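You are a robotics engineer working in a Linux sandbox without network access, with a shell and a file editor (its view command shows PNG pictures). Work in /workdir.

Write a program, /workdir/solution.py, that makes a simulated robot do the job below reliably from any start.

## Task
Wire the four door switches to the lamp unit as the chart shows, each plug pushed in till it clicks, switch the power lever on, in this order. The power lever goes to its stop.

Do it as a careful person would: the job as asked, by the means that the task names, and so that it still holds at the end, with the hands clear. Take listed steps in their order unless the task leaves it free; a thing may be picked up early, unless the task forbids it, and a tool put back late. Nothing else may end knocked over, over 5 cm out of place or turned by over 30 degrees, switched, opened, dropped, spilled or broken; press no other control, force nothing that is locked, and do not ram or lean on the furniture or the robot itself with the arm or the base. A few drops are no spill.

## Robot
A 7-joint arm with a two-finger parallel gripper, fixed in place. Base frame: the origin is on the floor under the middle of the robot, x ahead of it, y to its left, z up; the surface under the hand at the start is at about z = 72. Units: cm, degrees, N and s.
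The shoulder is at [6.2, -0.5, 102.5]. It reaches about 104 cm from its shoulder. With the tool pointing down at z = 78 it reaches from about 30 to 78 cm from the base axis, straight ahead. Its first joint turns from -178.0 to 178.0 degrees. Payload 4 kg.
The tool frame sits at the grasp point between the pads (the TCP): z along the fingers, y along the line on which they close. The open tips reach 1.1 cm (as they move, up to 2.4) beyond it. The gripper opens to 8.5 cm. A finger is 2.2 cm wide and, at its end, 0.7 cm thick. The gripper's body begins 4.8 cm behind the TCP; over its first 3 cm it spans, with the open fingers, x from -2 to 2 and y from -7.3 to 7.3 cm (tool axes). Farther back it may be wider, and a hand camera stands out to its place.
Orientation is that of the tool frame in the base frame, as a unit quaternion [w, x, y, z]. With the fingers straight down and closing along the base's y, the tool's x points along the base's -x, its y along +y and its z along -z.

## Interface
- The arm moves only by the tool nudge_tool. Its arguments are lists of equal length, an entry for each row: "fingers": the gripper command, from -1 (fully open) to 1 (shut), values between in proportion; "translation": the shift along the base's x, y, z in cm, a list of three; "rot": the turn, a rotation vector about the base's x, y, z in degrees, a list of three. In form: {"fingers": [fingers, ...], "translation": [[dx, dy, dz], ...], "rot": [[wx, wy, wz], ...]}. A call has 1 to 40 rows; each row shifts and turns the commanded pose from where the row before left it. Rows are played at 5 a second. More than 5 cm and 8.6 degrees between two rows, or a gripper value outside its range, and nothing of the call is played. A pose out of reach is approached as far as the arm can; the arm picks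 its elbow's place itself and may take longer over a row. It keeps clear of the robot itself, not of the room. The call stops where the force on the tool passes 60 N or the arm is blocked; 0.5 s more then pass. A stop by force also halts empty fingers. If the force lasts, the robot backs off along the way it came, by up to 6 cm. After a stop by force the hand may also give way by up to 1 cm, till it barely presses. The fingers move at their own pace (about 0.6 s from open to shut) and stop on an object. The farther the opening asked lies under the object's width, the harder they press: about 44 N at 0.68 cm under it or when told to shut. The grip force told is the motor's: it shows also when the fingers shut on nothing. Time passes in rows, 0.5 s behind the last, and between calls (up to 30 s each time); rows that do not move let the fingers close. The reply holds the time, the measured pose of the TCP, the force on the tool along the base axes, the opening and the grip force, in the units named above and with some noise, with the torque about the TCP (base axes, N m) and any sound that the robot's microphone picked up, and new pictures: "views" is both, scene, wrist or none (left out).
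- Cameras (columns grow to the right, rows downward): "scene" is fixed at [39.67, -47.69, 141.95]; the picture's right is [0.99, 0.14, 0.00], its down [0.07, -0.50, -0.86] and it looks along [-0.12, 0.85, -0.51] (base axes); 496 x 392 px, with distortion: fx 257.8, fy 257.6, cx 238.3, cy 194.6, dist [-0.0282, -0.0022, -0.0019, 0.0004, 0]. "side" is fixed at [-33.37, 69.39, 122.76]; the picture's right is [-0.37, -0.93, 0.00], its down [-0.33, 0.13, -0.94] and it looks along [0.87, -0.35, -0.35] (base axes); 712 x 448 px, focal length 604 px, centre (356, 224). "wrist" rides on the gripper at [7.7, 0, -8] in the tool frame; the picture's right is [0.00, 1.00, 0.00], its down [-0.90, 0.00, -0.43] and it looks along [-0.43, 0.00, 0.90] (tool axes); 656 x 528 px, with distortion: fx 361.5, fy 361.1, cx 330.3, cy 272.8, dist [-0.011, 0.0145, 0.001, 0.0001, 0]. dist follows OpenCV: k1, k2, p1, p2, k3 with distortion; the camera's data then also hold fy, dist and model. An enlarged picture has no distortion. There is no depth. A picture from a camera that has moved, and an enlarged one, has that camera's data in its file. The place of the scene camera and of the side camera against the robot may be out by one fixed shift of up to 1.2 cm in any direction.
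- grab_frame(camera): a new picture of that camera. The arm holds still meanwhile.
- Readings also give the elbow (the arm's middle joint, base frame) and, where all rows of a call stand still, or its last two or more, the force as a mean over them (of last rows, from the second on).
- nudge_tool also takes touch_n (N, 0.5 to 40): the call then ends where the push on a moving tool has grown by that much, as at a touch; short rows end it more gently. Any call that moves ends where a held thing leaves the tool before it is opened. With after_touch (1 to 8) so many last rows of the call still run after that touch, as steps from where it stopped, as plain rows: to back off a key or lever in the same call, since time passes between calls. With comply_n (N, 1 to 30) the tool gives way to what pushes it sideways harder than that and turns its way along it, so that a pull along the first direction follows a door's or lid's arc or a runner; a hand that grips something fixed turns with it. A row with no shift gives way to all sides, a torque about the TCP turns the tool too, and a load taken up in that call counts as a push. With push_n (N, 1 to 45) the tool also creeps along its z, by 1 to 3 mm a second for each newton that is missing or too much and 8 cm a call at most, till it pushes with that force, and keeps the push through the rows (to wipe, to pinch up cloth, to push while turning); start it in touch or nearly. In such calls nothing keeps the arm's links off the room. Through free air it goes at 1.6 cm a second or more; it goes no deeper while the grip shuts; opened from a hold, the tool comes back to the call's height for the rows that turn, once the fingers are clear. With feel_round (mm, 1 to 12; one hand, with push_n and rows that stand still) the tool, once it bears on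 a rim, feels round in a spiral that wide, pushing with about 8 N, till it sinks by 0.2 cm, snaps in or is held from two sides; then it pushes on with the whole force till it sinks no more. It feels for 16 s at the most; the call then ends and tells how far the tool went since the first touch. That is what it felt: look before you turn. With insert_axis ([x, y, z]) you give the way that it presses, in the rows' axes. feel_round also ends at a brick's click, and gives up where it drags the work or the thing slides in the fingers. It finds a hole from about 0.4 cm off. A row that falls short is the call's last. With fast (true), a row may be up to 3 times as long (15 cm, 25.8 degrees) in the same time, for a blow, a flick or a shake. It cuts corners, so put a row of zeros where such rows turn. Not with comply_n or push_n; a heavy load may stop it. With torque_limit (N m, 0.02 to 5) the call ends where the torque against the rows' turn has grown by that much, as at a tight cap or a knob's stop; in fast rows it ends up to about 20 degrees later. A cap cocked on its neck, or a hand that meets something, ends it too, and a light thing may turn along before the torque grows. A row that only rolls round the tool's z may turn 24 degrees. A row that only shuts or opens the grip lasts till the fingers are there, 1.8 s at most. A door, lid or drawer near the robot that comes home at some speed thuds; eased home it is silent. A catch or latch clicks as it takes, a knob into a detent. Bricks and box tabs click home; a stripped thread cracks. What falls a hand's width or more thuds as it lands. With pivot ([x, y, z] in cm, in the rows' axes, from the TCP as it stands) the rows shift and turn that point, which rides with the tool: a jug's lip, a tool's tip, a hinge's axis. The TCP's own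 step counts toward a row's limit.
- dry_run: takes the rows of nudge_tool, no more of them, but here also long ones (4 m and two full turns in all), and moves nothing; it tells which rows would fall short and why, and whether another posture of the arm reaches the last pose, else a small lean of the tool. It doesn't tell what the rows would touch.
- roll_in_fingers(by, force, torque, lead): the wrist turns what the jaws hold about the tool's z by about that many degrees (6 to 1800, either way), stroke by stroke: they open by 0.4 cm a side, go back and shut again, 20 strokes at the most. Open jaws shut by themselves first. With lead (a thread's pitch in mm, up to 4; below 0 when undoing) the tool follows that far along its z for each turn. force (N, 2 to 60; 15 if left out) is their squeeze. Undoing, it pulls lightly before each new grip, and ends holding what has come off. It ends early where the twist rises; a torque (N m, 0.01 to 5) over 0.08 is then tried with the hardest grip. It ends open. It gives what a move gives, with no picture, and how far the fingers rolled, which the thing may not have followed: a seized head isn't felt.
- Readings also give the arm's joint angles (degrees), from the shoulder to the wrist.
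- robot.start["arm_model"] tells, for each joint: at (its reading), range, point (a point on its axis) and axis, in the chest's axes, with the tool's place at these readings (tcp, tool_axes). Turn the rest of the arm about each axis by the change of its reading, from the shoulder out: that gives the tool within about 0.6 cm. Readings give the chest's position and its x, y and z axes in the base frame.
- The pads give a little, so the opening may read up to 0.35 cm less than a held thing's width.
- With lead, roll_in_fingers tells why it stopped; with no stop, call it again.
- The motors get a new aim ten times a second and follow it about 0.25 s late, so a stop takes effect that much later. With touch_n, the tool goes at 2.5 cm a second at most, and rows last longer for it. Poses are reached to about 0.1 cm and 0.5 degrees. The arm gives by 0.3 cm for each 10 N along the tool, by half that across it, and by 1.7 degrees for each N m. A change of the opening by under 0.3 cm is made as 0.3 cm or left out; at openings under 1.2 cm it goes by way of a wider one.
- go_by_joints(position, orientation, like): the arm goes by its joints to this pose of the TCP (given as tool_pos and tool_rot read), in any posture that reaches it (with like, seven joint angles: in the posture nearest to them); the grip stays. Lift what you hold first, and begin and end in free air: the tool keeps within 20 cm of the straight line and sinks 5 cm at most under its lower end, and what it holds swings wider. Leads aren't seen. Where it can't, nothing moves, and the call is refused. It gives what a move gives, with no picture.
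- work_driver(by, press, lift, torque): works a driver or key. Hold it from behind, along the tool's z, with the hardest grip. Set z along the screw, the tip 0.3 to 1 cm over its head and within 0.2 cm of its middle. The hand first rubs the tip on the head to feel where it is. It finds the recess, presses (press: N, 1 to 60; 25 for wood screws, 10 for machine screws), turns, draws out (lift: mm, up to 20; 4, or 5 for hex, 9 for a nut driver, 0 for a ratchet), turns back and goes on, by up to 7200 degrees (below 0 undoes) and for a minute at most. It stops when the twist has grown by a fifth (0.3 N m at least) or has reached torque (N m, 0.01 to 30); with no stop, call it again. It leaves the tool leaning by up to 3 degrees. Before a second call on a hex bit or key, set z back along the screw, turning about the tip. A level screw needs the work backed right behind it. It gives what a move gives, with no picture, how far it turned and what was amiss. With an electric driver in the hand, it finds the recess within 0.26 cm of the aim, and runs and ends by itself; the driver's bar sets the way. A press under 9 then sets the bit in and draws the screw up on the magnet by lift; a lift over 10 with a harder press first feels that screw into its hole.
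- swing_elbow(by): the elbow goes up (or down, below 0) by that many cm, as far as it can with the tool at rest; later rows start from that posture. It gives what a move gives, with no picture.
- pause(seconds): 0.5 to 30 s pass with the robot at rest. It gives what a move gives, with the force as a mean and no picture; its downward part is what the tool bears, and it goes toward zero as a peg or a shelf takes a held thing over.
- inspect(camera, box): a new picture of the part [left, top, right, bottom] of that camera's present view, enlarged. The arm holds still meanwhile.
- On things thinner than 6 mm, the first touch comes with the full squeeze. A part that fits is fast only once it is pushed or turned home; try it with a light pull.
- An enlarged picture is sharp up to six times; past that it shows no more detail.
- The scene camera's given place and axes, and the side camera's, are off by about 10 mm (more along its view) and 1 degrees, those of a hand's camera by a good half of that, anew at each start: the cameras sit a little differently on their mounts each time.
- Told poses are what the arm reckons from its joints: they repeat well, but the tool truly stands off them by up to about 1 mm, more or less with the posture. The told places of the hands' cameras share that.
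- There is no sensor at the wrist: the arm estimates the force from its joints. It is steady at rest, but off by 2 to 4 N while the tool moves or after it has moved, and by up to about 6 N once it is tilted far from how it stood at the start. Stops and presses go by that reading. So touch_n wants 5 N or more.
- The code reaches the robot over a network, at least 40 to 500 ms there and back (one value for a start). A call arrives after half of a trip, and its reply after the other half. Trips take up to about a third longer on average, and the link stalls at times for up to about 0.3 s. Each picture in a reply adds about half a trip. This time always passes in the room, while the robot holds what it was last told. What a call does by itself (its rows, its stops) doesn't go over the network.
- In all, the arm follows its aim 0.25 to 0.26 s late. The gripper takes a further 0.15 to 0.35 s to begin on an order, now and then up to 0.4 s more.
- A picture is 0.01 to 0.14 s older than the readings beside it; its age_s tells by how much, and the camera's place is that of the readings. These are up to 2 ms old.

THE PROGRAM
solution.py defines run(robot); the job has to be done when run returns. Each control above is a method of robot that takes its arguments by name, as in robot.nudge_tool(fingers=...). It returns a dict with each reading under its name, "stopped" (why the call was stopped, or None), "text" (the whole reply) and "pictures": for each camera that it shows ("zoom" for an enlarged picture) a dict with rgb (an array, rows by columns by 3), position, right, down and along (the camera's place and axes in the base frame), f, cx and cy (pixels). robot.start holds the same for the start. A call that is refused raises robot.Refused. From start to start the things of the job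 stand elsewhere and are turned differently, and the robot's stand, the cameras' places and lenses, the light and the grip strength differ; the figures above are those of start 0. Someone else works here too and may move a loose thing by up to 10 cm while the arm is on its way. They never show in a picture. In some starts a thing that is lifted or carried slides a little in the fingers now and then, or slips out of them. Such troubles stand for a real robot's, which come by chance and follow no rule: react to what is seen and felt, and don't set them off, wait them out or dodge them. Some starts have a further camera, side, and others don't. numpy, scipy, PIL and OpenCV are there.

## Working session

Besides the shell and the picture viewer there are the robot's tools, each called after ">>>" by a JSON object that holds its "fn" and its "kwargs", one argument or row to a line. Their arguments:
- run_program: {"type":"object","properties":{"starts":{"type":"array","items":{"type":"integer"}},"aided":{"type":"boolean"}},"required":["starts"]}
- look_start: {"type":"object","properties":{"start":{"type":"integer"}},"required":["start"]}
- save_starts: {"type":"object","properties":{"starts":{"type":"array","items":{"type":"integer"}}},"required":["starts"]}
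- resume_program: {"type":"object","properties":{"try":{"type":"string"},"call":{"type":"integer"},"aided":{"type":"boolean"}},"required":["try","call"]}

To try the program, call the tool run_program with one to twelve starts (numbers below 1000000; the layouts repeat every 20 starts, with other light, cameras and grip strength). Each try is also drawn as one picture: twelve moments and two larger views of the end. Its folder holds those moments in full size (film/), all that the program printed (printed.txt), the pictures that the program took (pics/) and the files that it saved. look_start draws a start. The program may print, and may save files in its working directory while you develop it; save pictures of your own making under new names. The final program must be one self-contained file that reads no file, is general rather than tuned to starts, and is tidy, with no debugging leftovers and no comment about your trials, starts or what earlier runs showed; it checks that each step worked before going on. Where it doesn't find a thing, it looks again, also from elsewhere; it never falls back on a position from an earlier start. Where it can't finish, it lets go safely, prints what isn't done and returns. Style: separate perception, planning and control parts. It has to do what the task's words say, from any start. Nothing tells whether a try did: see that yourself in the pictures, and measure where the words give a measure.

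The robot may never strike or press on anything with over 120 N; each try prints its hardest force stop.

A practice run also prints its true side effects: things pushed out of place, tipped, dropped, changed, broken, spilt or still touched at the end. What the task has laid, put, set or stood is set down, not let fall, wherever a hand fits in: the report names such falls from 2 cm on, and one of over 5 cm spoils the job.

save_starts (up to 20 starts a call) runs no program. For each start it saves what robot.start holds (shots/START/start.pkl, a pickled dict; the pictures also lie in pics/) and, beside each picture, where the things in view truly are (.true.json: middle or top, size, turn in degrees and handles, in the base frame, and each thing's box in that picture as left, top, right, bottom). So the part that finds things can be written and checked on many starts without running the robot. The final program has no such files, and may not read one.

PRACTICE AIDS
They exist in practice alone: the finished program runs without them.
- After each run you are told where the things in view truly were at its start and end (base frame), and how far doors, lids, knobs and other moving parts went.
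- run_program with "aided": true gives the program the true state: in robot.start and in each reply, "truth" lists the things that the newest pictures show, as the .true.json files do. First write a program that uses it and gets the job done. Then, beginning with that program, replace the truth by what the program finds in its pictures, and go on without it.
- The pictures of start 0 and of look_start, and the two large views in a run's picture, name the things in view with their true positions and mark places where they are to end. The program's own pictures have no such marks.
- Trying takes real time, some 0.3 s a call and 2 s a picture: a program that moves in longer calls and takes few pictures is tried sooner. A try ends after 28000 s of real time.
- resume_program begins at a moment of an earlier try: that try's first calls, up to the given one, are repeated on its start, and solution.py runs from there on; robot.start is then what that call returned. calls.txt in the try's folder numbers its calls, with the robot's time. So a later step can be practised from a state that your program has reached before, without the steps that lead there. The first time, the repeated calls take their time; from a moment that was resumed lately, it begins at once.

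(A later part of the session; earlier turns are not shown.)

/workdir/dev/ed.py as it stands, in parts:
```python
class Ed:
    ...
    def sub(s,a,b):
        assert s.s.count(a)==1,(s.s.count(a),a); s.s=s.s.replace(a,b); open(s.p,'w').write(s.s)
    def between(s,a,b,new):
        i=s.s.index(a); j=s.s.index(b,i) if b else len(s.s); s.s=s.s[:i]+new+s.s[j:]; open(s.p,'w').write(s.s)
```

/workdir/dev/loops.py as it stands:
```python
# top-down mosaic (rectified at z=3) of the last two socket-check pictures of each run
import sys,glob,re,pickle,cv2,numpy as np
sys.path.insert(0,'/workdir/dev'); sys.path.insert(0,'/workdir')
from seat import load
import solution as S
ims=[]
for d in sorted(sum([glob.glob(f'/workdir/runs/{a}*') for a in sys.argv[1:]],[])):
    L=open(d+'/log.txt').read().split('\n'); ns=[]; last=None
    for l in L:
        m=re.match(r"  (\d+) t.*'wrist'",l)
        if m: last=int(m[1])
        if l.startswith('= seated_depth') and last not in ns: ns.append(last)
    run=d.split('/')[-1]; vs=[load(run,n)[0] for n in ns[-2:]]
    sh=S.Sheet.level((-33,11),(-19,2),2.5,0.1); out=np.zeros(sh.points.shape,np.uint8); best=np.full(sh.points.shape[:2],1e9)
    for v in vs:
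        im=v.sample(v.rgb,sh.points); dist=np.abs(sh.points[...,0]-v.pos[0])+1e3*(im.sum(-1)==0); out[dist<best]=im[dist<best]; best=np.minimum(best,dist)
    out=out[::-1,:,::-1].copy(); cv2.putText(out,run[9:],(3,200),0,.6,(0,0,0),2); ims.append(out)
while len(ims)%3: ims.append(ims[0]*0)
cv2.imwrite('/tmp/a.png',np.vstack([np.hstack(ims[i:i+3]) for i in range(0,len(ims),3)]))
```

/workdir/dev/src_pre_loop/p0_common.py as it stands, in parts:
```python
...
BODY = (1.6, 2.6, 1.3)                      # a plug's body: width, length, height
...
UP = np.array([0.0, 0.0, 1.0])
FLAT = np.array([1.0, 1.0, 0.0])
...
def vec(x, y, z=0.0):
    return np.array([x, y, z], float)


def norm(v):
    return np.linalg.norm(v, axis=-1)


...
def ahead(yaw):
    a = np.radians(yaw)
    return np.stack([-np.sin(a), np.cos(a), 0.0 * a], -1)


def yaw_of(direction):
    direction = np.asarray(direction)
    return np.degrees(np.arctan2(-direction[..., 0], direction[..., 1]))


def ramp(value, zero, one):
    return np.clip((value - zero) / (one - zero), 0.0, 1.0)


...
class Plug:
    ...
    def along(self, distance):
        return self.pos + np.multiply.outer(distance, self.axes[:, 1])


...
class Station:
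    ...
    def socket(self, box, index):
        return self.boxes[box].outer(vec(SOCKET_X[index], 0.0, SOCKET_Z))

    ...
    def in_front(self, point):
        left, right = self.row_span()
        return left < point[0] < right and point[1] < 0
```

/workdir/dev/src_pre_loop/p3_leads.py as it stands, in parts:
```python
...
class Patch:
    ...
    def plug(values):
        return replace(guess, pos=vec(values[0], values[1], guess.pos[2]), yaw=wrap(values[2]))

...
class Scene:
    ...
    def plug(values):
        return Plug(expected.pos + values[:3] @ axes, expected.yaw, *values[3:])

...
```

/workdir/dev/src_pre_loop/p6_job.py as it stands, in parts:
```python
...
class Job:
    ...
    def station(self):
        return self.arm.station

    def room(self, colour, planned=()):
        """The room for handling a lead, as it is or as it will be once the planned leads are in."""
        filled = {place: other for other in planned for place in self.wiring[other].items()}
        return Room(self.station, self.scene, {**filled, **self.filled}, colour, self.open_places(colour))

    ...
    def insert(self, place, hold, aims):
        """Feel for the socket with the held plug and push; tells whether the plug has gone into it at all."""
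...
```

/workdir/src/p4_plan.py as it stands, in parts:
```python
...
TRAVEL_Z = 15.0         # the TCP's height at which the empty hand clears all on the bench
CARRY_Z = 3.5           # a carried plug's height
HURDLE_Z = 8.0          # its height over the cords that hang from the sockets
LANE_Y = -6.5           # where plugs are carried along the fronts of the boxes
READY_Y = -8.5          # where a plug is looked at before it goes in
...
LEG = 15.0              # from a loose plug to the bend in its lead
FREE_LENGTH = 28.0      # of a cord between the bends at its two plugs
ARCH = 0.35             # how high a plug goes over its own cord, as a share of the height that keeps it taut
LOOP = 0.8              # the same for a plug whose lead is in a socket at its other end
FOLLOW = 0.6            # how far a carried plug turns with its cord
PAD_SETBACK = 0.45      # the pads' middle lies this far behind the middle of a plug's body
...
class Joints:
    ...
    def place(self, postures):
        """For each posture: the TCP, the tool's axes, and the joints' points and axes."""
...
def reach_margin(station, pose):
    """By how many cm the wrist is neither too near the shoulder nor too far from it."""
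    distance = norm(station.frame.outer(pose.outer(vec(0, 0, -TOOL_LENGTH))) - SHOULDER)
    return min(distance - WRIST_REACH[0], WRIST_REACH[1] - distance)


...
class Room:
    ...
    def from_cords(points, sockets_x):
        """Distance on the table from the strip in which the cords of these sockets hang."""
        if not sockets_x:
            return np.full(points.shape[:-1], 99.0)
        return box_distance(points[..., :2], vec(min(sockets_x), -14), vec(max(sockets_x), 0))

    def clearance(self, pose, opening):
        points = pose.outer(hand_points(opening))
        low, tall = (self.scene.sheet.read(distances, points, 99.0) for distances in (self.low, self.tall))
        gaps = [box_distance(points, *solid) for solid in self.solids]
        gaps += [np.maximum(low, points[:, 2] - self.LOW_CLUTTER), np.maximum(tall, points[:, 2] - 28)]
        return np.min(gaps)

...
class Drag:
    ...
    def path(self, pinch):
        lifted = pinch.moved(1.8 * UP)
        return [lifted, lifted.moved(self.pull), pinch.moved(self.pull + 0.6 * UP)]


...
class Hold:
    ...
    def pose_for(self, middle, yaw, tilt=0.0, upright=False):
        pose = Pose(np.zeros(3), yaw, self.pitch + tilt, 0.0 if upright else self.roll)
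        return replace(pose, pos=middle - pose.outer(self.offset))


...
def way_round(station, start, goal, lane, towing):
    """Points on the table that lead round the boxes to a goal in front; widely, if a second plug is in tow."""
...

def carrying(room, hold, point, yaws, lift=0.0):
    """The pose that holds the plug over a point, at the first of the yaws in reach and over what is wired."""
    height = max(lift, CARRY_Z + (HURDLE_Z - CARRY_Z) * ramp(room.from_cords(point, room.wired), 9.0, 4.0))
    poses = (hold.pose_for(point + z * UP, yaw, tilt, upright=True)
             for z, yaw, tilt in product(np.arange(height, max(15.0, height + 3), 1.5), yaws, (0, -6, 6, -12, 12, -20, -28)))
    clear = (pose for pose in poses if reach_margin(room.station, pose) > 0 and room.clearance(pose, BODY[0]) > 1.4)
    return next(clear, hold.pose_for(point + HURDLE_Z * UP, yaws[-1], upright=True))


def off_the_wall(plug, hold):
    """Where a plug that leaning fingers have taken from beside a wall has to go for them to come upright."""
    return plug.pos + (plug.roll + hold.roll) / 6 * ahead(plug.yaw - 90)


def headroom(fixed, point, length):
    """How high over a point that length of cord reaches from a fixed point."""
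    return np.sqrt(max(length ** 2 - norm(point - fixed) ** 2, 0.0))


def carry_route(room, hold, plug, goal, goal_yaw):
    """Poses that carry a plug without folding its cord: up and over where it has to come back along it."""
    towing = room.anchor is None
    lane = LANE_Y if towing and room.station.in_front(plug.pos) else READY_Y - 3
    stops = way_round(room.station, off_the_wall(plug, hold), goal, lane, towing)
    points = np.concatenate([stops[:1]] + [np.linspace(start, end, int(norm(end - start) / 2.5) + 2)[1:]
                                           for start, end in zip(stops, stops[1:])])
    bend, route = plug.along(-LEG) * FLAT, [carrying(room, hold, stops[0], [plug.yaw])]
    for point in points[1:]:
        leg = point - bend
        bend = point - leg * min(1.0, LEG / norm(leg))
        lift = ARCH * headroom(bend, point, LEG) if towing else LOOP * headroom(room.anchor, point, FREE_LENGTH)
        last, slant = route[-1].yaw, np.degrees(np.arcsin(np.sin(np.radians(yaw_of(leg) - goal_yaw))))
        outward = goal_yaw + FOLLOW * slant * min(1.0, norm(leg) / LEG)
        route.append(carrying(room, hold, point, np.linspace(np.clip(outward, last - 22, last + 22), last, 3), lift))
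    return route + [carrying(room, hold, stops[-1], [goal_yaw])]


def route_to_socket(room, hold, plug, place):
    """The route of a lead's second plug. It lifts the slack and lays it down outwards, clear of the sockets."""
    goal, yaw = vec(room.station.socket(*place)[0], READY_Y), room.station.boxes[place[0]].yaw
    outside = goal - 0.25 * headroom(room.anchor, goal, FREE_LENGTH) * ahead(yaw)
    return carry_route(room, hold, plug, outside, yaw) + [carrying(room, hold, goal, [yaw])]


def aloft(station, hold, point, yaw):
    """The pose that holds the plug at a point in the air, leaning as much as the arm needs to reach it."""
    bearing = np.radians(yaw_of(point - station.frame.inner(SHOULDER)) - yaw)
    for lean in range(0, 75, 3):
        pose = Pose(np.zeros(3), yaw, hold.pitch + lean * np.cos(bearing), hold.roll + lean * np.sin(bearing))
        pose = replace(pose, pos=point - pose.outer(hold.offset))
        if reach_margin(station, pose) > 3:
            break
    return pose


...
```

>>> {"fn": "run_program", "kwargs": {
  "starts": [210,211,212,214,215,216,217,218,219,220,222,223],
  "aided": true
}}

```text
start 210: the program ran to its end; ended at 819 s after 263 calls; force stops 0; side effects: none; picture: runs/051_start210/film.png
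truly, at the start (base frame, cm): green test lead middle [53.9, 24.7, 72.2]; green plug middle [59.3, 34.9, 72.6], turned -31.0 degrees; green plug middle [63.3, 32.5, 72.6], turned -31.0 degrees; red test lead middle [23.3, 33.9, 72.2]; red plug middle [14.2, 41.7, 72.6], turned 39.0 degrees; red plug middle [17.8, 44.5, 72.6], turned 39.0 degrees; white test lead middle [33.1, 22.4, 72.2]; white plug middle [44.9, 23.7, 72.6], turned -95.0 degrees; white plug middle [44.5, 19.1, 72.6], turned -95.0 degrees; yellow test lead middle [22.9, 65.8, 72.2]; yellow plug middle [24.5, 77.2, 72.6], turned -11.0 degrees; yellow plug middle [29.0, 76.3, 72.6], turned -11.0 degrees; power lever middle [43.5, 37.4, 81.1], turned to -22.0 degrees (shut -22.0, open 22.0); scrap tray middle [60.8, 17.0, 74.0], turned -45.0 degrees; brass thumb nut middle [76.2, 4.5, 76.5], turned -45.0 degrees
truly, at the end (base frame, cm): green test lead middle [24.9, 39.1, 73.9]; green plug middle [22.1, 54.7, 76.2], turned -45.0 degrees; green plug middle [40.5, 36.3, 76.2], turned -45.0 degrees; red test lead middle [30.6, 36.9, 74.3]; red plug middle [46.2, 30.6, 76.2], turned -45.0 degrees; red plug middle [25.0, 51.8, 76.2], turned -45.0 degrees; white test lead middle [28.2, 36.7, 73.4]; white plug middle [37.7, 39.1, 76.2], turned -45.0 degrees; white plug middle [27.8, 49.0, 76.2], turned -45.0 degrees; yellow test lead middle [33.0, 37.7, 73.6]; yellow plug middle [43.3, 33.4, 76.2], turned -45.0 degrees; yellow plug middle [30.6, 46.2, 76.2], turned -45.0 degrees; power lever middle [44.5, 36.4, 81.1], turned to 22.0 degrees (shut -22.0, open 22.0); wiring chart middle [54.0, 66.3, 85.3], turned -47.0 degrees; scrap tray middle [60.8, 17.0, 74.0], turned -45.0 degrees
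truly, parts that move: power lever turns from -22 (shut) to 22 (open) degrees: -22 at the start, -22 to 22 on the way, 22 at the end
real 727 cpu 73

start 211: the program ran to its end; ended at 898 s after 341 calls; force stops 0; side effects: none; picture: runs/051_start211/film.png
truly, at the start (base frame, cm): green test lead middle [50.8, 19.8, 72.2]; green plug middle [55.9, 30.5, 72.6], turned -37.0 degrees; green plug middle [59.6, 27.8, 72.6], turned -37.0 degrees; red test lead middle [26.6, 45.1, 72.2]; red plug middle [16.8, 51.4, 72.6], turned 53.0 degrees; red plug middle [19.6, 55.1, 72.6], turned 53.0 degrees; white test lead middle [26.4, 29.5, 72.2]; white plug middle [37.4, 24.9, 72.6], turned -124.0 degrees; white plug middle [34.9, 21.1, 72.6], turned -124.0 degrees; yellow test lead middle [11.4, 54.2, 72.2]; yellow plug middle [18.2, 62.6, 72.6], turned -32.0 degrees; yellow plug middle [22.1, 60.2, 72.6], turned -32.0 degrees; power lever middle [43.5, 37.4, 81.1], turned to -22.0 degrees (shut -22.0, open 22.0); scrap tray middle [60.8, 17.0, 74.0], turned -45.0 degrees
truly, at the end (base frame, cm): green test lead middle [26.2, 39.8, 74.7]; green plug middle [40.5, 36.3, 76.2], turned -45.0 degrees; green plug middle [22.1, 54.7, 76.2], turned -45.0 degrees; red test lead middle [31.4, 37.6, 75.0]; red plug middle [46.2, 30.6, 76.2], turned -45.0 degrees; red plug middle [25.0, 51.8, 76.2], turned -45.0 degrees; white test lead middle [29.3, 37.2, 73.5]; white plug middle [37.7, 39.1, 76.2], turned -45.0 degrees; white plug middle [27.8, 49.0, 76.2], turned -45.0 degrees; yellow test lead middle [32.2, 37.7, 75.2]; yellow plug middle [43.4, 33.4, 76.2], turned -45.0 degrees; yellow plug middle [30.6, 46.2, 76.2], turned -45.0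 degrees; power lever middle [44.5, 36.4, 81.1], turned to 22.0 degrees (shut -22.0, open 22.0); scrap tray middle [60.8, 17.0, 74.0], turned -45.0 degrees; wiring chart middle [56.2, 67.4, 85.3], turned -48.0 degrees
truly, parts that move: power lever turns from -22 (shut) to 22 (open) degrees: -22 at the start, -22 to 22 on the way, 22 at the end
real 813 cpu 91

start 212: the program ran to its end; ended at 974 s after 335 calls; force stops 0; side effects: none; picture: runs/051_start212/film.png
truly, at the start (base frame, cm): green test lead middle [61.1, 24.0, 72.2]; green plug middle [65.7, 34.6, 72.6], turned -26.0 degrees; green plug middle [69.8, 32.5, 72.6], turned -26.0 degrees; red test lead middle [33.1, 44.0, 72.2]; red plug middle [21.9, 48.3, 72.6], turned 58.0 degrees; red plug middle [24.4, 52.2, 72.6], turned 58.0 degrees; white test lead middle [43.7, 30.7, 72.2]; white plug middle [52.9, 23.1, 72.6], turned -141.0 degrees; white plug middle [49.3, 20.2, 72.6], turned -141.0 degrees; yellow test lead middle [25.9, 65.0, 72.2]; yellow plug middle [35.9, 72.0, 72.6], turned -73.0 degrees; yellow plug middle [37.2, 67.6, 72.6], turned -74.0 degrees; power lever middle [50.6, 37.4, 81.1], turned to -22.0 degrees (shut -22.0, open 22.0); round mirror knob middle [12.4, 59.8, 72.8], turned -45.0 degrees
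truly, at the end (base frame, cm): green test lead middle [34.9, 40.6, 74.9]; green plug middle [47.6, 36.3, 76.2], turned -45.0 degrees; green plug middle [29.2, 54.7, 76.2], turned -45.0 degrees; red test lead middle [37.1, 35.8, 74.1]; red plug middle [32.0, 51.8, 76.2], turned -44.0 degrees; red plug middle [53.2, 30.6, 76.2], turned -45.0 degrees; white test lead middle [34.9, 38.0, 73.8]; white plug middle [44.8, 39.1, 76.2], turned -45.0 degrees; white plug middle [34.9, 49.0, 76.2], turned -45.0 degrees; yellow test lead middle [36.9, 32.1, 73.8]; yellow plug middle [37.7, 46.2, 76.2], turned -45.0 degrees; yellow plug middle [50.4, 33.4, 76.2], turned -45.0 degrees; power lever middle [51.5, 36.4, 81.1], turned to 22.0 degrees (shut -22.0, open 22.0); scrap tray middle [67.9, 17.0, 74.0], turned -45.0 degrees; wiring chart middle [61.3, 70.4, 85.3], turned -41.0 degrees
truly, parts that move: power lever turns from -22 (shut) to 22 (open) degrees: -22 at the start, -22 to 22 on the way, 22 at the end
real 869 cpu 73

start 214: the program ran to its end; ended at 767 s after 267 calls; force stops 0; side effects: none; picture: runs/051_start214/film.png
truly, at the start (base frame, cm): green test lead middle [61.4, 26.8, 73.3]; green plug middle [67.3, 34.2, 72.6], turned -50.0 degrees; green plug middle [70.3, 30.7, 72.6], turned -50.0 degrees; red test lead middle [24.3, 43.6, 72.2]; red plug middle [16.7, 52.8, 72.6], turned 28.0 degrees; red plug middle [20.7, 55.0, 72.6], turned 28.0 degrees; white test lead middle [49.8, 30.9, 72.2]; white plug middle [58.7, 23.0, 72.6], turned -143.0 degrees; white plug middle [55.0, 20.2, 72.6], turned -143.0 degrees; yellow test lead middle [31.7, 66.3, 72.3]; yellow plug middle [41.5, 71.9, 72.6], turned -61.0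 degrees; yellow plug middle [43.8, 67.9, 72.6], turned -61.0 degrees; power lever middle [54.1, 40.9, 81.1], turned to -22.0 degrees (shut -22.0, open 22.0)
truly, at the end (base frame, cm): green test lead middle [37.9, 44.9, 74.8]; green plug middle [51.1, 39.8, 76.2], turned -45.0 degrees; green plug middle [32.7, 58.2, 76.2], turned -45.0 degrees; red test lead middle [40.7, 39.4, 73.9]; red plug middle [35.6, 55.4, 76.2], turned -45.0 degrees; red plug middle [56.8, 34.2, 76.2], turned -45.0 degrees; white test lead middle [35.6, 39.9, 73.6]; white plug middle [38.4, 52.5, 76.2], turned -45.0 degrees; white plug middle [48.3, 42.6, 76.2], turned -45.0 degrees; yellow test lead middle [38.9, 38.0, 74.0]; yellow plug middle [41.2, 49.7, 76.2], turned -45.0 degrees; yellow plug middle [54.0, 37.0, 76.2], turned -45.0 degrees; power lever middle [55.1, 40.0, 81.1], turned to 22.0 degrees (shut -22.0, open 22.0); scrap tray middle [71.4, 20.5, 74.0], turned -45.0 degrees; wiring chart middle [71.1, 68.7, 85.3], turned -34.0 degrees
truly, parts that move: power lever turns from -22 (shut) to 22 (open) degrees: -22 at the start, -22 to 22 on the way, 22 at the end
real 713 cpu 74

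start 215: the program ran to its end; ended at 1075 s after 368 calls; force stops 0; side effects: none; picture: runs/051_start215/film.png
truly, at the start (base frame, cm): green test lead middle [65.8, 35.8, 72.3]; green plug middle [65.5, 47.4, 72.6], turned -43.0 degrees; green plug middle [68.9, 44.3, 72.6], turned -43.0 degrees; red test lead middle [30.8, 39.6, 72.3]; red plug middle [22.1, 47.7, 72.6], turned 36.0 degrees; red plug middle [25.8, 50.5, 72.6], turned 37.0 degrees; white test lead middle [39.1, 36.4, 72.3]; white plug middle [51.0, 37.1, 72.6], turned -98.0 degrees; white plug middle [50.4, 32.5, 72.6], turned -98.0 degrees; yellow test lead middle [34.9, 70.1, 72.2]; yellow plug middle [42.5, 79.2, 72.6], turned -51.0 degrees; yellow plug middle [45.4, 75.7, 72.6], turned -51.0 degrees; power lever middle [54.1, 40.9, 81.1], turned to -22.0 degrees (shut -22.0, open 22.0)
truly, at the end (base frame, cm): green test lead middle [36.9, 42.2, 74.5]; green plug middle [32.8, 58.2, 76.2], turned -45.0 degrees; green plug middle [51.1, 39.8, 76.2], turned -45.0 degrees; red test lead middle [41.7, 40.7, 74.8]; red plug middle [56.8, 34.1, 76.2], turned -45.0 degrees; red plug middle [35.6, 55.4, 76.2], turned -45.0 degrees; white test lead middle [40.4, 43.4, 73.5]; white plug middle [48.3, 42.6, 76.2], turned -45.0 degrees; white plug middle [38.4, 52.5, 76.2], turned -45.0 degrees; yellow test lead middle [39.9, 36.1, 73.8]; yellow plug middle [41.2, 49.6, 76.2], turned -45.0 degrees; yellow plug middle [54.0, 37.0, 76.2], turned -45.0 degrees; power lever middle [55.1, 40.0, 81.1], turned to 22.0 degrees (shut -22.0, open 22.0); scrap tray middle [71.4, 20.5, 74.0], turned -45.0 degrees; wiring chart middle [76.2, 62.6, 85.3], turned -37.0 degrees
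truly, parts that move: power lever turns from -22 (shut) to 22 (open) degrees: -22 at the start, -22 to 22 on the way, 22 at the end
real 929 cpu 88

start 216: the program ran to its end; ended at 851 s after 277 calls; force stops 0; side effects: none; picture: runs/051_start216/film.png
truly, at the start (base frame, cm): green test lead middle [51.7, 17.7, 72.2]; green plug middle [58.0, 27.8, 72.6], turned -43.0 degrees; green plug middle [61.3, 24.6, 72.6], turned -43.0 degrees; red test lead middle [31.4, 40.1, 72.2]; red plug middle [20.8, 44.7, 72.6], turned 63.0 degrees; red plug middle [22.9, 48.8, 72.6], turned 63.0 degrees; white test lead middle [29.5, 26.5, 72.2]; white plug middle [41.1, 23.6, 72.6], turned -115.0 degrees; white plug middle [39.1, 19.4, 72.6], turned -115.0 degrees; yellow test lead middle [25.4, 68.9, 72.2]; yellow plug middle [34.0, 77.6, 72.6], turned -76.0 degrees; yellow plug middle [35.1, 73.2, 72.6], turned -76.0 degrees; power lever middle [47.0, 33.8, 81.1], turned to -22.0 degrees (shut -22.0, open 22.0)
truly, at the end (base frame, cm): green test lead middle [28.9, 35.2, 74.0]; green plug middle [25.7, 51.1, 76.2], turned -45.0 degrees; green plug middle [44.1, 32.7, 76.2], turned -45.0 degrees; red test lead middle [33.5, 32.4, 73.8]; red plug middle [28.5, 48.3, 76.2], turned -45.0 degrees; red plug middle [49.7, 27.1, 76.2], turned -45.0 degrees; white test lead middle [32.3, 35.4, 73.9]; white plug middle [41.2, 35.6, 76.2], turned -45.0 degrees; white plug middle [31.3, 45.5, 76.2], turned -45.0 degrees; yellow test lead middle [34.5, 28.1, 73.8]; yellow plug middle [34.2, 42.6, 76.2], turned -45.0 degrees; yellow plug middle [46.9, 29.9, 76.2], turned -45.0 degrees; power lever middle [48.0, 32.9, 81.1], turned to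 22.0 degrees (shut -22.0, open 22.0); wiring chart middle [68.5, 56.8, 85.3], turned -32.0 degrees; scrap tray middle [64.3, 13.4, 74.0], turned -45.0 degrees
truly, parts that move: power lever turns from -22 (shut) to 22 (open) degrees: -22 at the start, -22 to 22 on the way, 22 at the end
real 808 cpu 72

start 217: the program ran to its end; ended at 748 s after 258 calls; force stops 0; side effects: none; picture: runs/051_start217/film.png
truly, at the start (base frame, cm): green test lead middle [67.1, 36.6, 72.2]; green plug middle [68.8, 48.6, 72.6], turned -26.0 degrees; green plug middle [72.9, 46.6, 72.6], turned -26.0 degrees; red test lead middle [33.4, 50.0, 72.2]; red plug middle [21.5, 50.4, 72.6], turned 77.0 degrees; red plug middle [22.5, 54.9, 72.6], turned 77.0 degrees; white test lead middle [45.1, 34.8, 72.2]; white plug middle [55.2, 28.5, 72.6], turned -133.0 degrees; white plug middle [52.1, 25.2, 72.6], turned -133.0 degrees; yellow test lead middle [34.3, 66.2, 72.3]; yellow plug middle [40.0, 71.7, 72.6], turned -9.0 degrees; yellow plug middle [44.5, 71.0, 72.6], turned -9.0 degrees; power lever middle [54.1, 40.9, 81.1], turned to -22.0 degrees (shut -22.0, open 22.0); round mirror knob middle [15.9, 63.3, 72.8], turned -45.0 degrees
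truly, at the end (base frame, cm): green test lead middle [35.8, 42.4, 74.0]; green plug middle [32.7, 58.2, 76.2], turned -45.0 degrees; green plug middle [51.1, 39.8, 76.2], turned -45.0 degrees; red test lead middle [40.6, 39.3, 74.3]; red plug middle [35.6, 55.4, 76.2], turned -45.0 degrees; red plug middle [56.8, 34.2, 76.2], turned -45.0 degrees; white test lead middle [38.7, 40.3, 73.4]; white plug middle [48.3, 42.6, 76.2], turned -45.0 degrees; white plug middle [38.4, 52.5, 76.2], turned -45.0 degrees; yellow test lead middle [38.8, 40.0, 74.5]; yellow plug middle [41.2, 49.7, 76.2], turned -45.0 degrees; yellow plug middle [54.0, 37.0, 76.2], turned -45.0 degrees; power lever middle [55.1, 40.0, 81.1], turned to 22.0 degrees (shut -22.0, open 22.0); scrap tray middle [71.4, 20.5, 74.0], turned -45.0 degrees; wiring chart middle [62.3, 78.0, 85.3], turned -37.0 degrees
truly, parts that move: power lever turns from -22 (shut) to 22 (open) degrees: -22 at the start, -22 to 22 on the way, 22 at the end
real 696 cpu 64

start 218: the program ran to its end; ended at 788 s after 292 calls; force stops 0; side effects: none; picture: runs/051_start218/film.png
truly, at the start (base frame, cm): green test lead middle [58.3, 31.4, 72.2]; green plug middle [68.3, 37.9, 72.6], turned -68.0 degrees; green plug middle [70.0, 33.7, 72.6], turned -68.0 degrees; red test lead middle [29.3, 44.4, 72.2]; red plug middle [17.4, 45.3, 72.6], turned 75.0 degrees; red plug middle [18.6, 49.7, 72.6], turned 75.0 degrees; white test lead middle [28.1, 37.4, 72.2]; white plug middle [40.0, 36.8, 72.6], turned -104.0 degrees; white plug middle [38.9, 32.4, 72.6], turned -104.0 degrees; yellow test lead middle [31.3, 67.2, 72.3]; yellow plug middle [38.9, 68.5, 72.6], turned -44.0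 degrees; yellow plug middle [42.2, 65.3, 72.6], turned -44.0 degrees; power lever middle [47.0, 40.9, 81.1], turned to -22.0 degrees (shut -22.0, open 22.0)
truly, at the end (base frame, cm): green test lead middle [29.8, 43.5, 74.8]; green plug middle [44.1, 39.8, 76.2], turned -45.0 degrees; green plug middle [25.7, 58.2, 76.2], turned -45.0 degrees; red test lead middle [33.6, 39.4, 74.1]; red plug middle [28.5, 55.4, 76.2], turned -45.0 degrees; red plug middle [49.7, 34.1, 76.2], turned -45.0 degrees; white test lead middle [30.2, 40.9, 73.8]; white plug middle [41.2, 42.6, 76.2], turned -45.0 degrees; white plug middle [31.3, 52.5, 76.2], turned -45.0 degrees; yellow test lead middle [34.7, 42.0, 75.1]; yellow plug middle [46.9, 37.0, 76.2], turned -45.0 degrees; yellow plug middle [34.2, 49.7, 76.2], turned -45.0 degrees; power lever middle [48.0, 40.0, 81.1], turned to 22.0 degrees (shut -22.0, open 22.0); scrap tray middle [64.4, 20.5, 74.0], turned -45.0 degrees; wiring chart middle [58.6, 72.7, 85.3], turned -39.0 degrees
truly, parts that move: power lever turns from -22 (shut) to 22 (open) degrees: -22 at the start, -22 to 22 on the way, 22 at the end
real 747 cpu 80

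start 219: the program ran to its end; ended at 764 s after 254 calls; force stops 0; side effects: none; picture: runs/051_start219/film.png
truly, at the start (base frame, cm): green test lead middle [45.6, 30.1, 72.2]; green plug middle [54.5, 38.0, 72.6], turned -59.0 degrees; green plug middle [56.9, 34.1, 72.6], turned -59.0 degrees; red test lead middle [25.3, 40.2, 72.3]; red plug middle [13.9, 43.8, 72.6], turned 61.0 degrees; red plug middle [16.1, 47.8, 72.6], turned 60.0 degrees; white test lead middle [34.1, 35.8, 72.3]; white plug middle [40.8, 25.9, 72.7], turned -157.0 degrees; white plug middle [36.4, 24.1, 72.6], turned -158.0 degrees; yellow test lead middle [12.8, 65.2, 72.2]; yellow plug middle [19.0, 75.4, 72.6], turned -42.0 degrees; yellow plug middle [22.4, 72.3, 72.6], turned -42.0 degrees; power lever middle [40.0, 40.9, 81.1], turned to -22.0 degrees (shut -22.0, open 22.0); scrap tray middle [57.3, 20.5, 74.0], turned -45.0 degrees
truly, at the end (base frame, cm): green test lead middle [21.6, 42.5, 74.0]; green plug middle [18.6, 58.2, 76.2], turned -45.0 degrees; green plug middle [37.0, 39.8, 76.2], turned -45.0 degrees; red test lead middle [26.5, 39.4, 74.0]; red plug middle [21.4, 55.4, 76.2], turned -45.0 degrees; red plug middle [42.6, 34.1, 76.2], turned -45.0 degrees; white test lead middle [28.1, 43.1, 73.4]; white plug middle [34.2, 42.6, 76.2], turned -45.0 degrees; white plug middle [24.3, 52.5, 76.2], turned -45.0 degrees; yellow test lead middle [25.8, 36.1, 73.8]; yellow plug middle [27.1, 49.7, 76.2], turned -45.0 degrees; yellow plug middle [39.8, 37.0, 76.2], turned -45.0 degrees; power lever middle [40.9, 40.0, 81.1], turned to 22.0 degrees (shut -22.0, open 22.0); wiring chart middle [53.2, 67.1, 85.3], turned -42.0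 degrees; scrap tray middle [57.3, 20.5, 74.0], turned -45.0 degrees
truly, parts that move: power lever turns from -22 (shut) to 22 (open) degrees: -22 at the start, -22 to 22 on the way, 22 at the end
real 719 cpu 64

start 220: the program ran to its end; ended at 1001 s after 365 calls; force stops 0; side effects: none; picture: runs/051_start220/film.png
truly, at the start (base frame, cm): green test lead middle [64.9, 34.7, 72.2]; green plug middle [64.3, 46.6, 72.6], turned -9.0 degrees; green plug middle [68.9, 45.9, 72.6], turned -9.0 degrees; red test lead middle [38.9, 42.1, 72.2]; red plug middle [29.3, 49.2, 72.6], turned 52.0 degrees; red plug middle [30.6, 50.3, 72.6], turned 52.0 degrees; white test lead middle [34.1, 35.9, 72.2]; white plug middle [45.7, 33.1, 72.6], turned -121.0 degrees; white plug middle [43.6, 28.5, 72.6], turned -114.0 degrees; yellow test lead middle [35.8, 63.6, 72.3]; yellow plug middle [43.0, 68.2, 72.6], turned -29.0 degrees; yellow plug middle [47.0, 66.0, 72.6], turned -29.0 degrees; power lever middle [50.6, 37.4, 81.1], turned to -22.0 degrees (shut -22.0, open 22.0); scrap tray middle [67.9, 17.0, 74.0], turned -45.0 degrees
truly, at the end (base frame, cm): green test lead middle [32.1, 39.0, 74.1]; green plug middle [29.2, 54.7, 76.2], turned -45.0 degrees; green plug middle [47.6, 36.3, 76.2], turned -45.0 degrees; red test lead middle [38.0, 36.3, 74.9]; red plug middle [53.3, 30.6, 76.2], turned 135.0 degrees; red plug middle [32.0, 51.8, 76.2], turned -45.0 degrees; white test lead middle [32.5, 36.1, 73.5]; white plug middle [34.9, 49.0, 76.2], turned -45.0 degrees; white plug middle [44.8, 39.1, 76.2], turned -45.0 degrees; yellow test lead middle [35.6, 34.3, 74.2]; yellow plug middle [37.7, 46.2, 76.2], turned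 -45.0 degrees; yellow plug middle [50.4, 33.4, 76.2], turned -45.0 degrees; power lever middle [51.5, 36.4, 81.1], turned to 22.0 degrees (shut -22.0, open 22.0); scrap tray middle [67.9, 17.0, 74.0], turned -45.0 degrees; wiring chart middle [65.6, 71.4, 85.3], turned -43.0 degrees
truly, parts that move: power lever turns from -22 (shut) to 22 (open) degrees: -22 at the start, -22 to 22 on the way, 22 at the end
real 888 cpu 108

start 222: the program ran to its end; ended at 764 s after 262 calls; force stops 0; side effects: none; picture: runs/051_start222/film.png
truly, at the start (base frame, cm): green test lead middle [70.7, 26.6, 72.2]; green plug middle [80.2, 32.7, 72.6], turned -58.0 degrees; green plug middle [82.6, 28.8, 72.6], turned -58.0 degrees; red test lead middle [46.9, 38.1, 72.2]; red plug middle [36.7, 42.8, 72.6], turned 67.0 degrees; red plug middle [38.5, 47.0, 72.6], turned 67.0 degrees; white test lead middle [48.8, 27.6, 72.2]; white plug middle [59.5, 22.3, 72.6], turned -127.0 degrees; white plug middle [56.7, 18.7, 72.6], turned -127.0 degrees; yellow test lead middle [26.5, 55.3, 72.2]; yellow plug middle [31.5, 66.1, 72.6], turned -36.0 degrees; yellow plug middle [35.3, 63.4, 72.6], turned -36.0 degrees; power lever middle [57.6, 37.4, 81.1], turned to -22.0 degrees (shut -22.0, open 22.0)
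truly, at the end (base frame, cm): green test lead middle [40.4, 40.5, 74.8]; green plug middle [54.7, 36.3, 76.2], turned -45.0 degrees; green plug middle [36.3, 54.7, 76.2], turned -45.0 degrees; red test lead middle [44.1, 36.2, 73.9]; red plug middle [39.1, 51.8, 76.2], turned -45.0 degrees; red plug middle [60.3, 30.6, 76.2], turned -45.0 degrees; white test lead middle [42.5, 36.7, 73.8]; white plug middle [51.8, 39.1, 76.2], turned -45.0 degrees; white plug middle [41.9, 49.0, 76.2], turned -45.0 degrees; yellow test lead middle [43.4, 32.7, 73.8]; yellow plug middle [44.8, 46.2, 76.2], turned -45.0 degrees; yellow plug middle [57.5, 33.4, 76.2], turned -45.0 degrees; power lever middle [58.6, 36.4, 81.1], turned to 22.0 degrees (shut -22.0, open 22.0); scrap tray middle [75.0, 17.0, 74.0], turned -45.0 degrees; wiring chart middle [72.3, 63.7, 85.3], turned -43.0 degrees
truly, parts that move: power lever turns from -22 (shut) to 22 (open) degrees: -22 at the start, -22 to 22 on the way, 22 at the end
real 712 cpu 62

start 223: the program ran to its end; ended at 751 s after 252 calls; force stops 0; side effects: none; picture: runs/051_start223/film.png
truly, at the start (base frame, cm): green test lead middle [61.0, 23.2, 72.3]; green plug middle [61.9, 34.9, 72.6], turned -40.0 degrees; green plug middle [65.5, 32.0, 72.6], turned -40.0 degrees; red test lead middle [20.7, 36.0, 72.2]; red plug middle [13.6, 45.6, 72.6], turned 26.0 degrees; red plug middle [17.7, 47.6, 72.6], turned 26.0 degrees; white test lead middle [37.6, 33.2, 72.2]; white plug middle [45.8, 24.2, 72.6], turned -159.0 degrees; white plug middle [41.5, 22.5, 72.6], turned -159.0 degrees; yellow test lead middle [30.4, 56.8, 72.2]; yellow plug middle [39.4, 63.3, 72.6], turned -51.0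 degrees; yellow plug middle [42.3, 59.7, 72.6], turned -51.0 degrees; power lever middle [50.6, 30.3, 81.1], turned to -22.0 degrees (shut -22.0, open 22.0)
truly, at the end (base frame, cm): green test lead middle [33.2, 31.5, 74.6]; green plug middle [29.2, 47.6, 76.2], turned -45.0 degrees; green plug middle [47.6, 29.2, 76.2], turned -45.0 degrees; red test lead middle [37.0, 28.6, 74.4]; red plug middle [32.0, 44.7, 76.2], turned -45.0 degrees; red plug middle [53.2, 23.5, 76.2], turned -45.0 degrees; white test lead middle [36.2, 29.5, 73.5]; white plug middle [44.8, 32.0, 76.2], turned -45.0 degrees; white plug middle [34.9, 41.9, 76.2], turned -45.0 degrees; yellow test lead middle [35.6, 26.7, 74.1]; yellow plug middle [37.7, 39.1, 76.2], turned -45.0 degrees; yellow plug middle [50.4, 26.4, 76.2], turned -45.0 degrees; power lever middle [51.5, 29.3, 81.1], turned to 22.0 degrees (shut -22.0, open 22.0); wiring chart middle [70.7, 52.5, 85.3], turned -37.0 degrees; scrap tray middle [67.9, 9.9, 74.0], turned -45.0 degrees
truly, parts that move: power lever turns from -22 (shut) to 22 (open) degrees: -22 at the start, -22 to 22 on the way, 22 at the end
real 678 cpu 58
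```

```bash
cd /workdir; python3 dev/loops.py 051; python3 dev/depths.py 051 2>&1 | tail -8 | cut -c1-200
```

```text
(np.float64(-0.2), '042_start159', ('door', 3), -2, ('15.6', '-0'))
(np.float64(-0.16), '046_start212', ('door', 3), -2, ('24.4', '0'))
(np.float64(-0.11), '051_start215', ('door', 3), -1, ('28.6', '5'))
(np.float64(-0.09), '041_start123', ('door', 1), 0, ('8.6', '0'))
(np.float64(-0.09), '046_start210', ('lamp', 2), 0, ('14.4', '-0'))
(np.float64(-0.08), '039_start66', ('lamp', 2), 0, ('18.4', '-0'))
(np.float64(-0.08), '039_start72', ('door', 1), 0, ('8.2', '-0'))
[(np.float64(-0.2), '042_start159', ('door', 3), -2, ('15.6', '-0')), (np.float64(-0.52), '044_start178', ('lamp', 1), -2, ('5.8', '-1')), (np.float64(-0.16), '046_start212', ('door', 3), -2, ('24.4',
```

View /tmp/a.png

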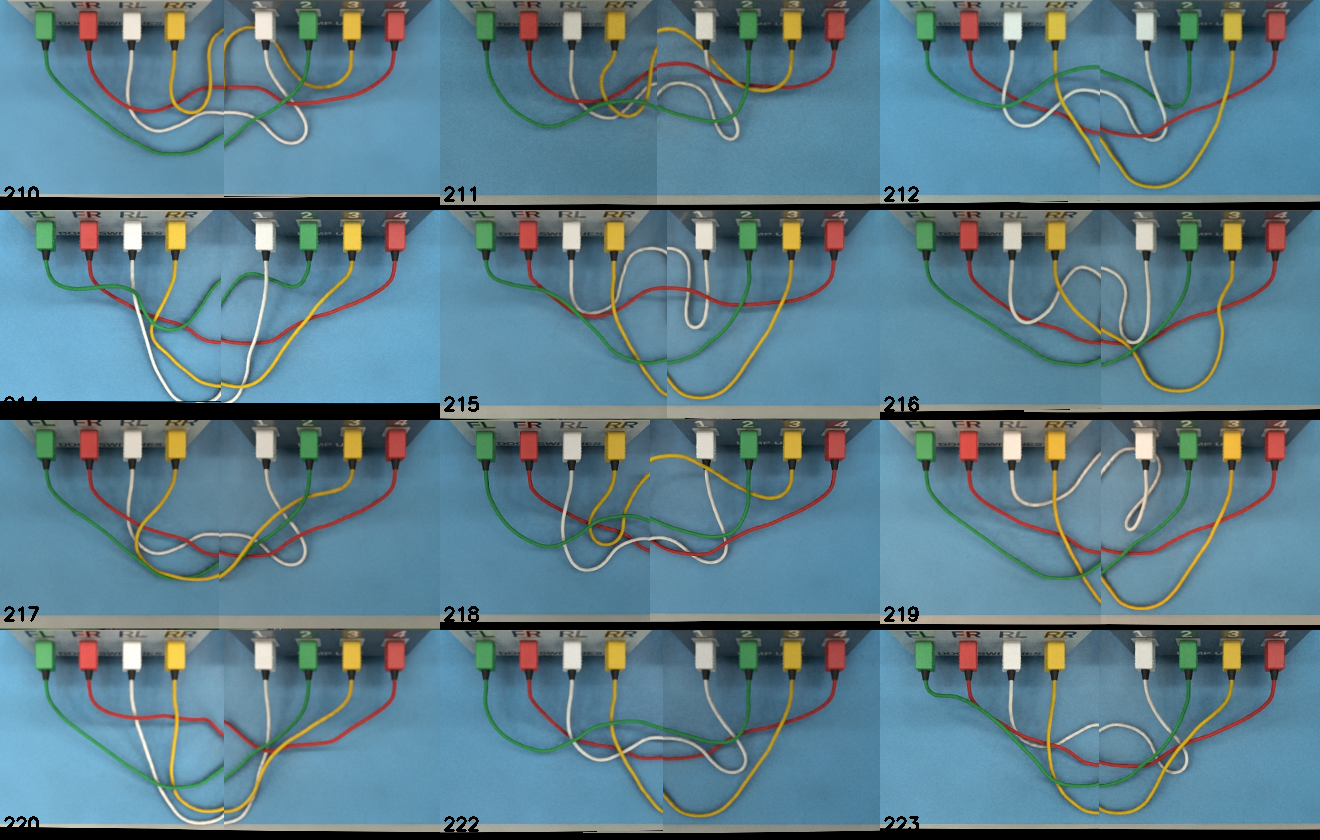

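```bash
cd /workdir; cat > /tmp/e.py <<'EOF'
import sys; sys.path.insert(0,'/workdir/dev')
from ed import Ed
e=Ed('src/p4_plan.py')
e.sub('''LOOP = 0.8              # the same for a plug whose lead is in a socket at its other end
''','')
e.between('def carrying(room','def off_the_wall','''def carrying(room, hold, point, yaws, lift=0.0):
    """The pose that holds the plug over a point, at the first of the yaws in reach and over what is wired."""
    height = max(lift, CARRY_Z + (HURDLE_Z - CARRY_Z) * ramp(room.from_cords(point, room.wired), 9.0, 4.0))
    heights = np.arange(height, max(TRAVEL_Z, height + 3), 1.5)
    poses = (hold.pose_for(point + z * UP, yaw, tilt, upright=True)
             for z, yaw, tilt in product(heights, yaws, (0, -6, 6, -12, 12, -20, -28)))
    clear = (pose for pose in poses if reach_margin(room.station, pose) > 0 and room.clearance(pose, BODY[0]) > 1.4)
    return next(clear, hold.pose_for(point + HURDLE_Z * UP, yaws[-1], upright=True))


''')
e.between('def headroom(','def aloft(','''def headroom(fixed, point, length):
    """How high over a point on the table that length of cord reaches from a fixed point."""
    return fixed[2] + np.sqrt(max(length ** 2 - norm((point - fixed) * FLAT) ** 2, 0.0))


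def carry_route(room, hold, plug, goal, goal_yaw):
    """Poses that carry a plug without folding its cord: up and over where it has to come back along it."""
    towing = room.anchor is None
    lane = LANE_Y if towing and room.station.in_front(plug.pos) else READY_Y - 3
    stops = way_round(room.station, off_the_wall(plug, hold), goal, lane, towing)
    points = np.concatenate([stops[:1]] + [np.linspace(start, end, int(norm(end - start) / 2.5) + 2)[1:]
                                           for start, end in zip(stops, stops[1:])])
    bend, route = plug.along(-LEG) * FLAT, [carrying(room, hold, stops[0], [plug.yaw])]
    for point in points[1:]:
        if towing:
            leg = point - bend
            bend = point - leg * min(1.0, LEG / norm(leg))
            slant = np.degrees(np.arcsin(np.sin(np.radians(yaw_of(leg) - goal_yaw))))
            yaw, lift = goal_yaw + FOLLOW * slant * min(1.0, norm(leg) / LEG), ARCH * headroom(bend, point, LEG)
        else:
            yaw, lift = goal_yaw, headroom(room.anchor, point, FREE_LENGTH)
        last = route[-1].yaw
        route.append(carrying(room, hold, point, np.linspace(np.clip(yaw, last - 22, last + 22), last, 3), lift))
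    return route + [carrying(room, hold, stops[-1], [goal_yaw])]


def route_to_socket(room, hold, plug, place):
    """The route of a lead's second plug. It lifts the slack and lays it down outwards, clear of the sockets."""
    goal, yaw = vec(room.station.socket(*place)[0], READY_Y), room.station.boxes[place[0]].yaw
    outside = goal - 0.27 * headroom(room.anchor, goal, FREE_LENGTH) * ahead(yaw)
    return carry_route(room, hold, plug, outside, yaw) + [carrying(room, hold, goal, [yaw])]


''')
EOF
python3 /tmp/e.py; dev/build.sh; awk 'length>120' src/*.py
```

```text
2188 solution.py
```

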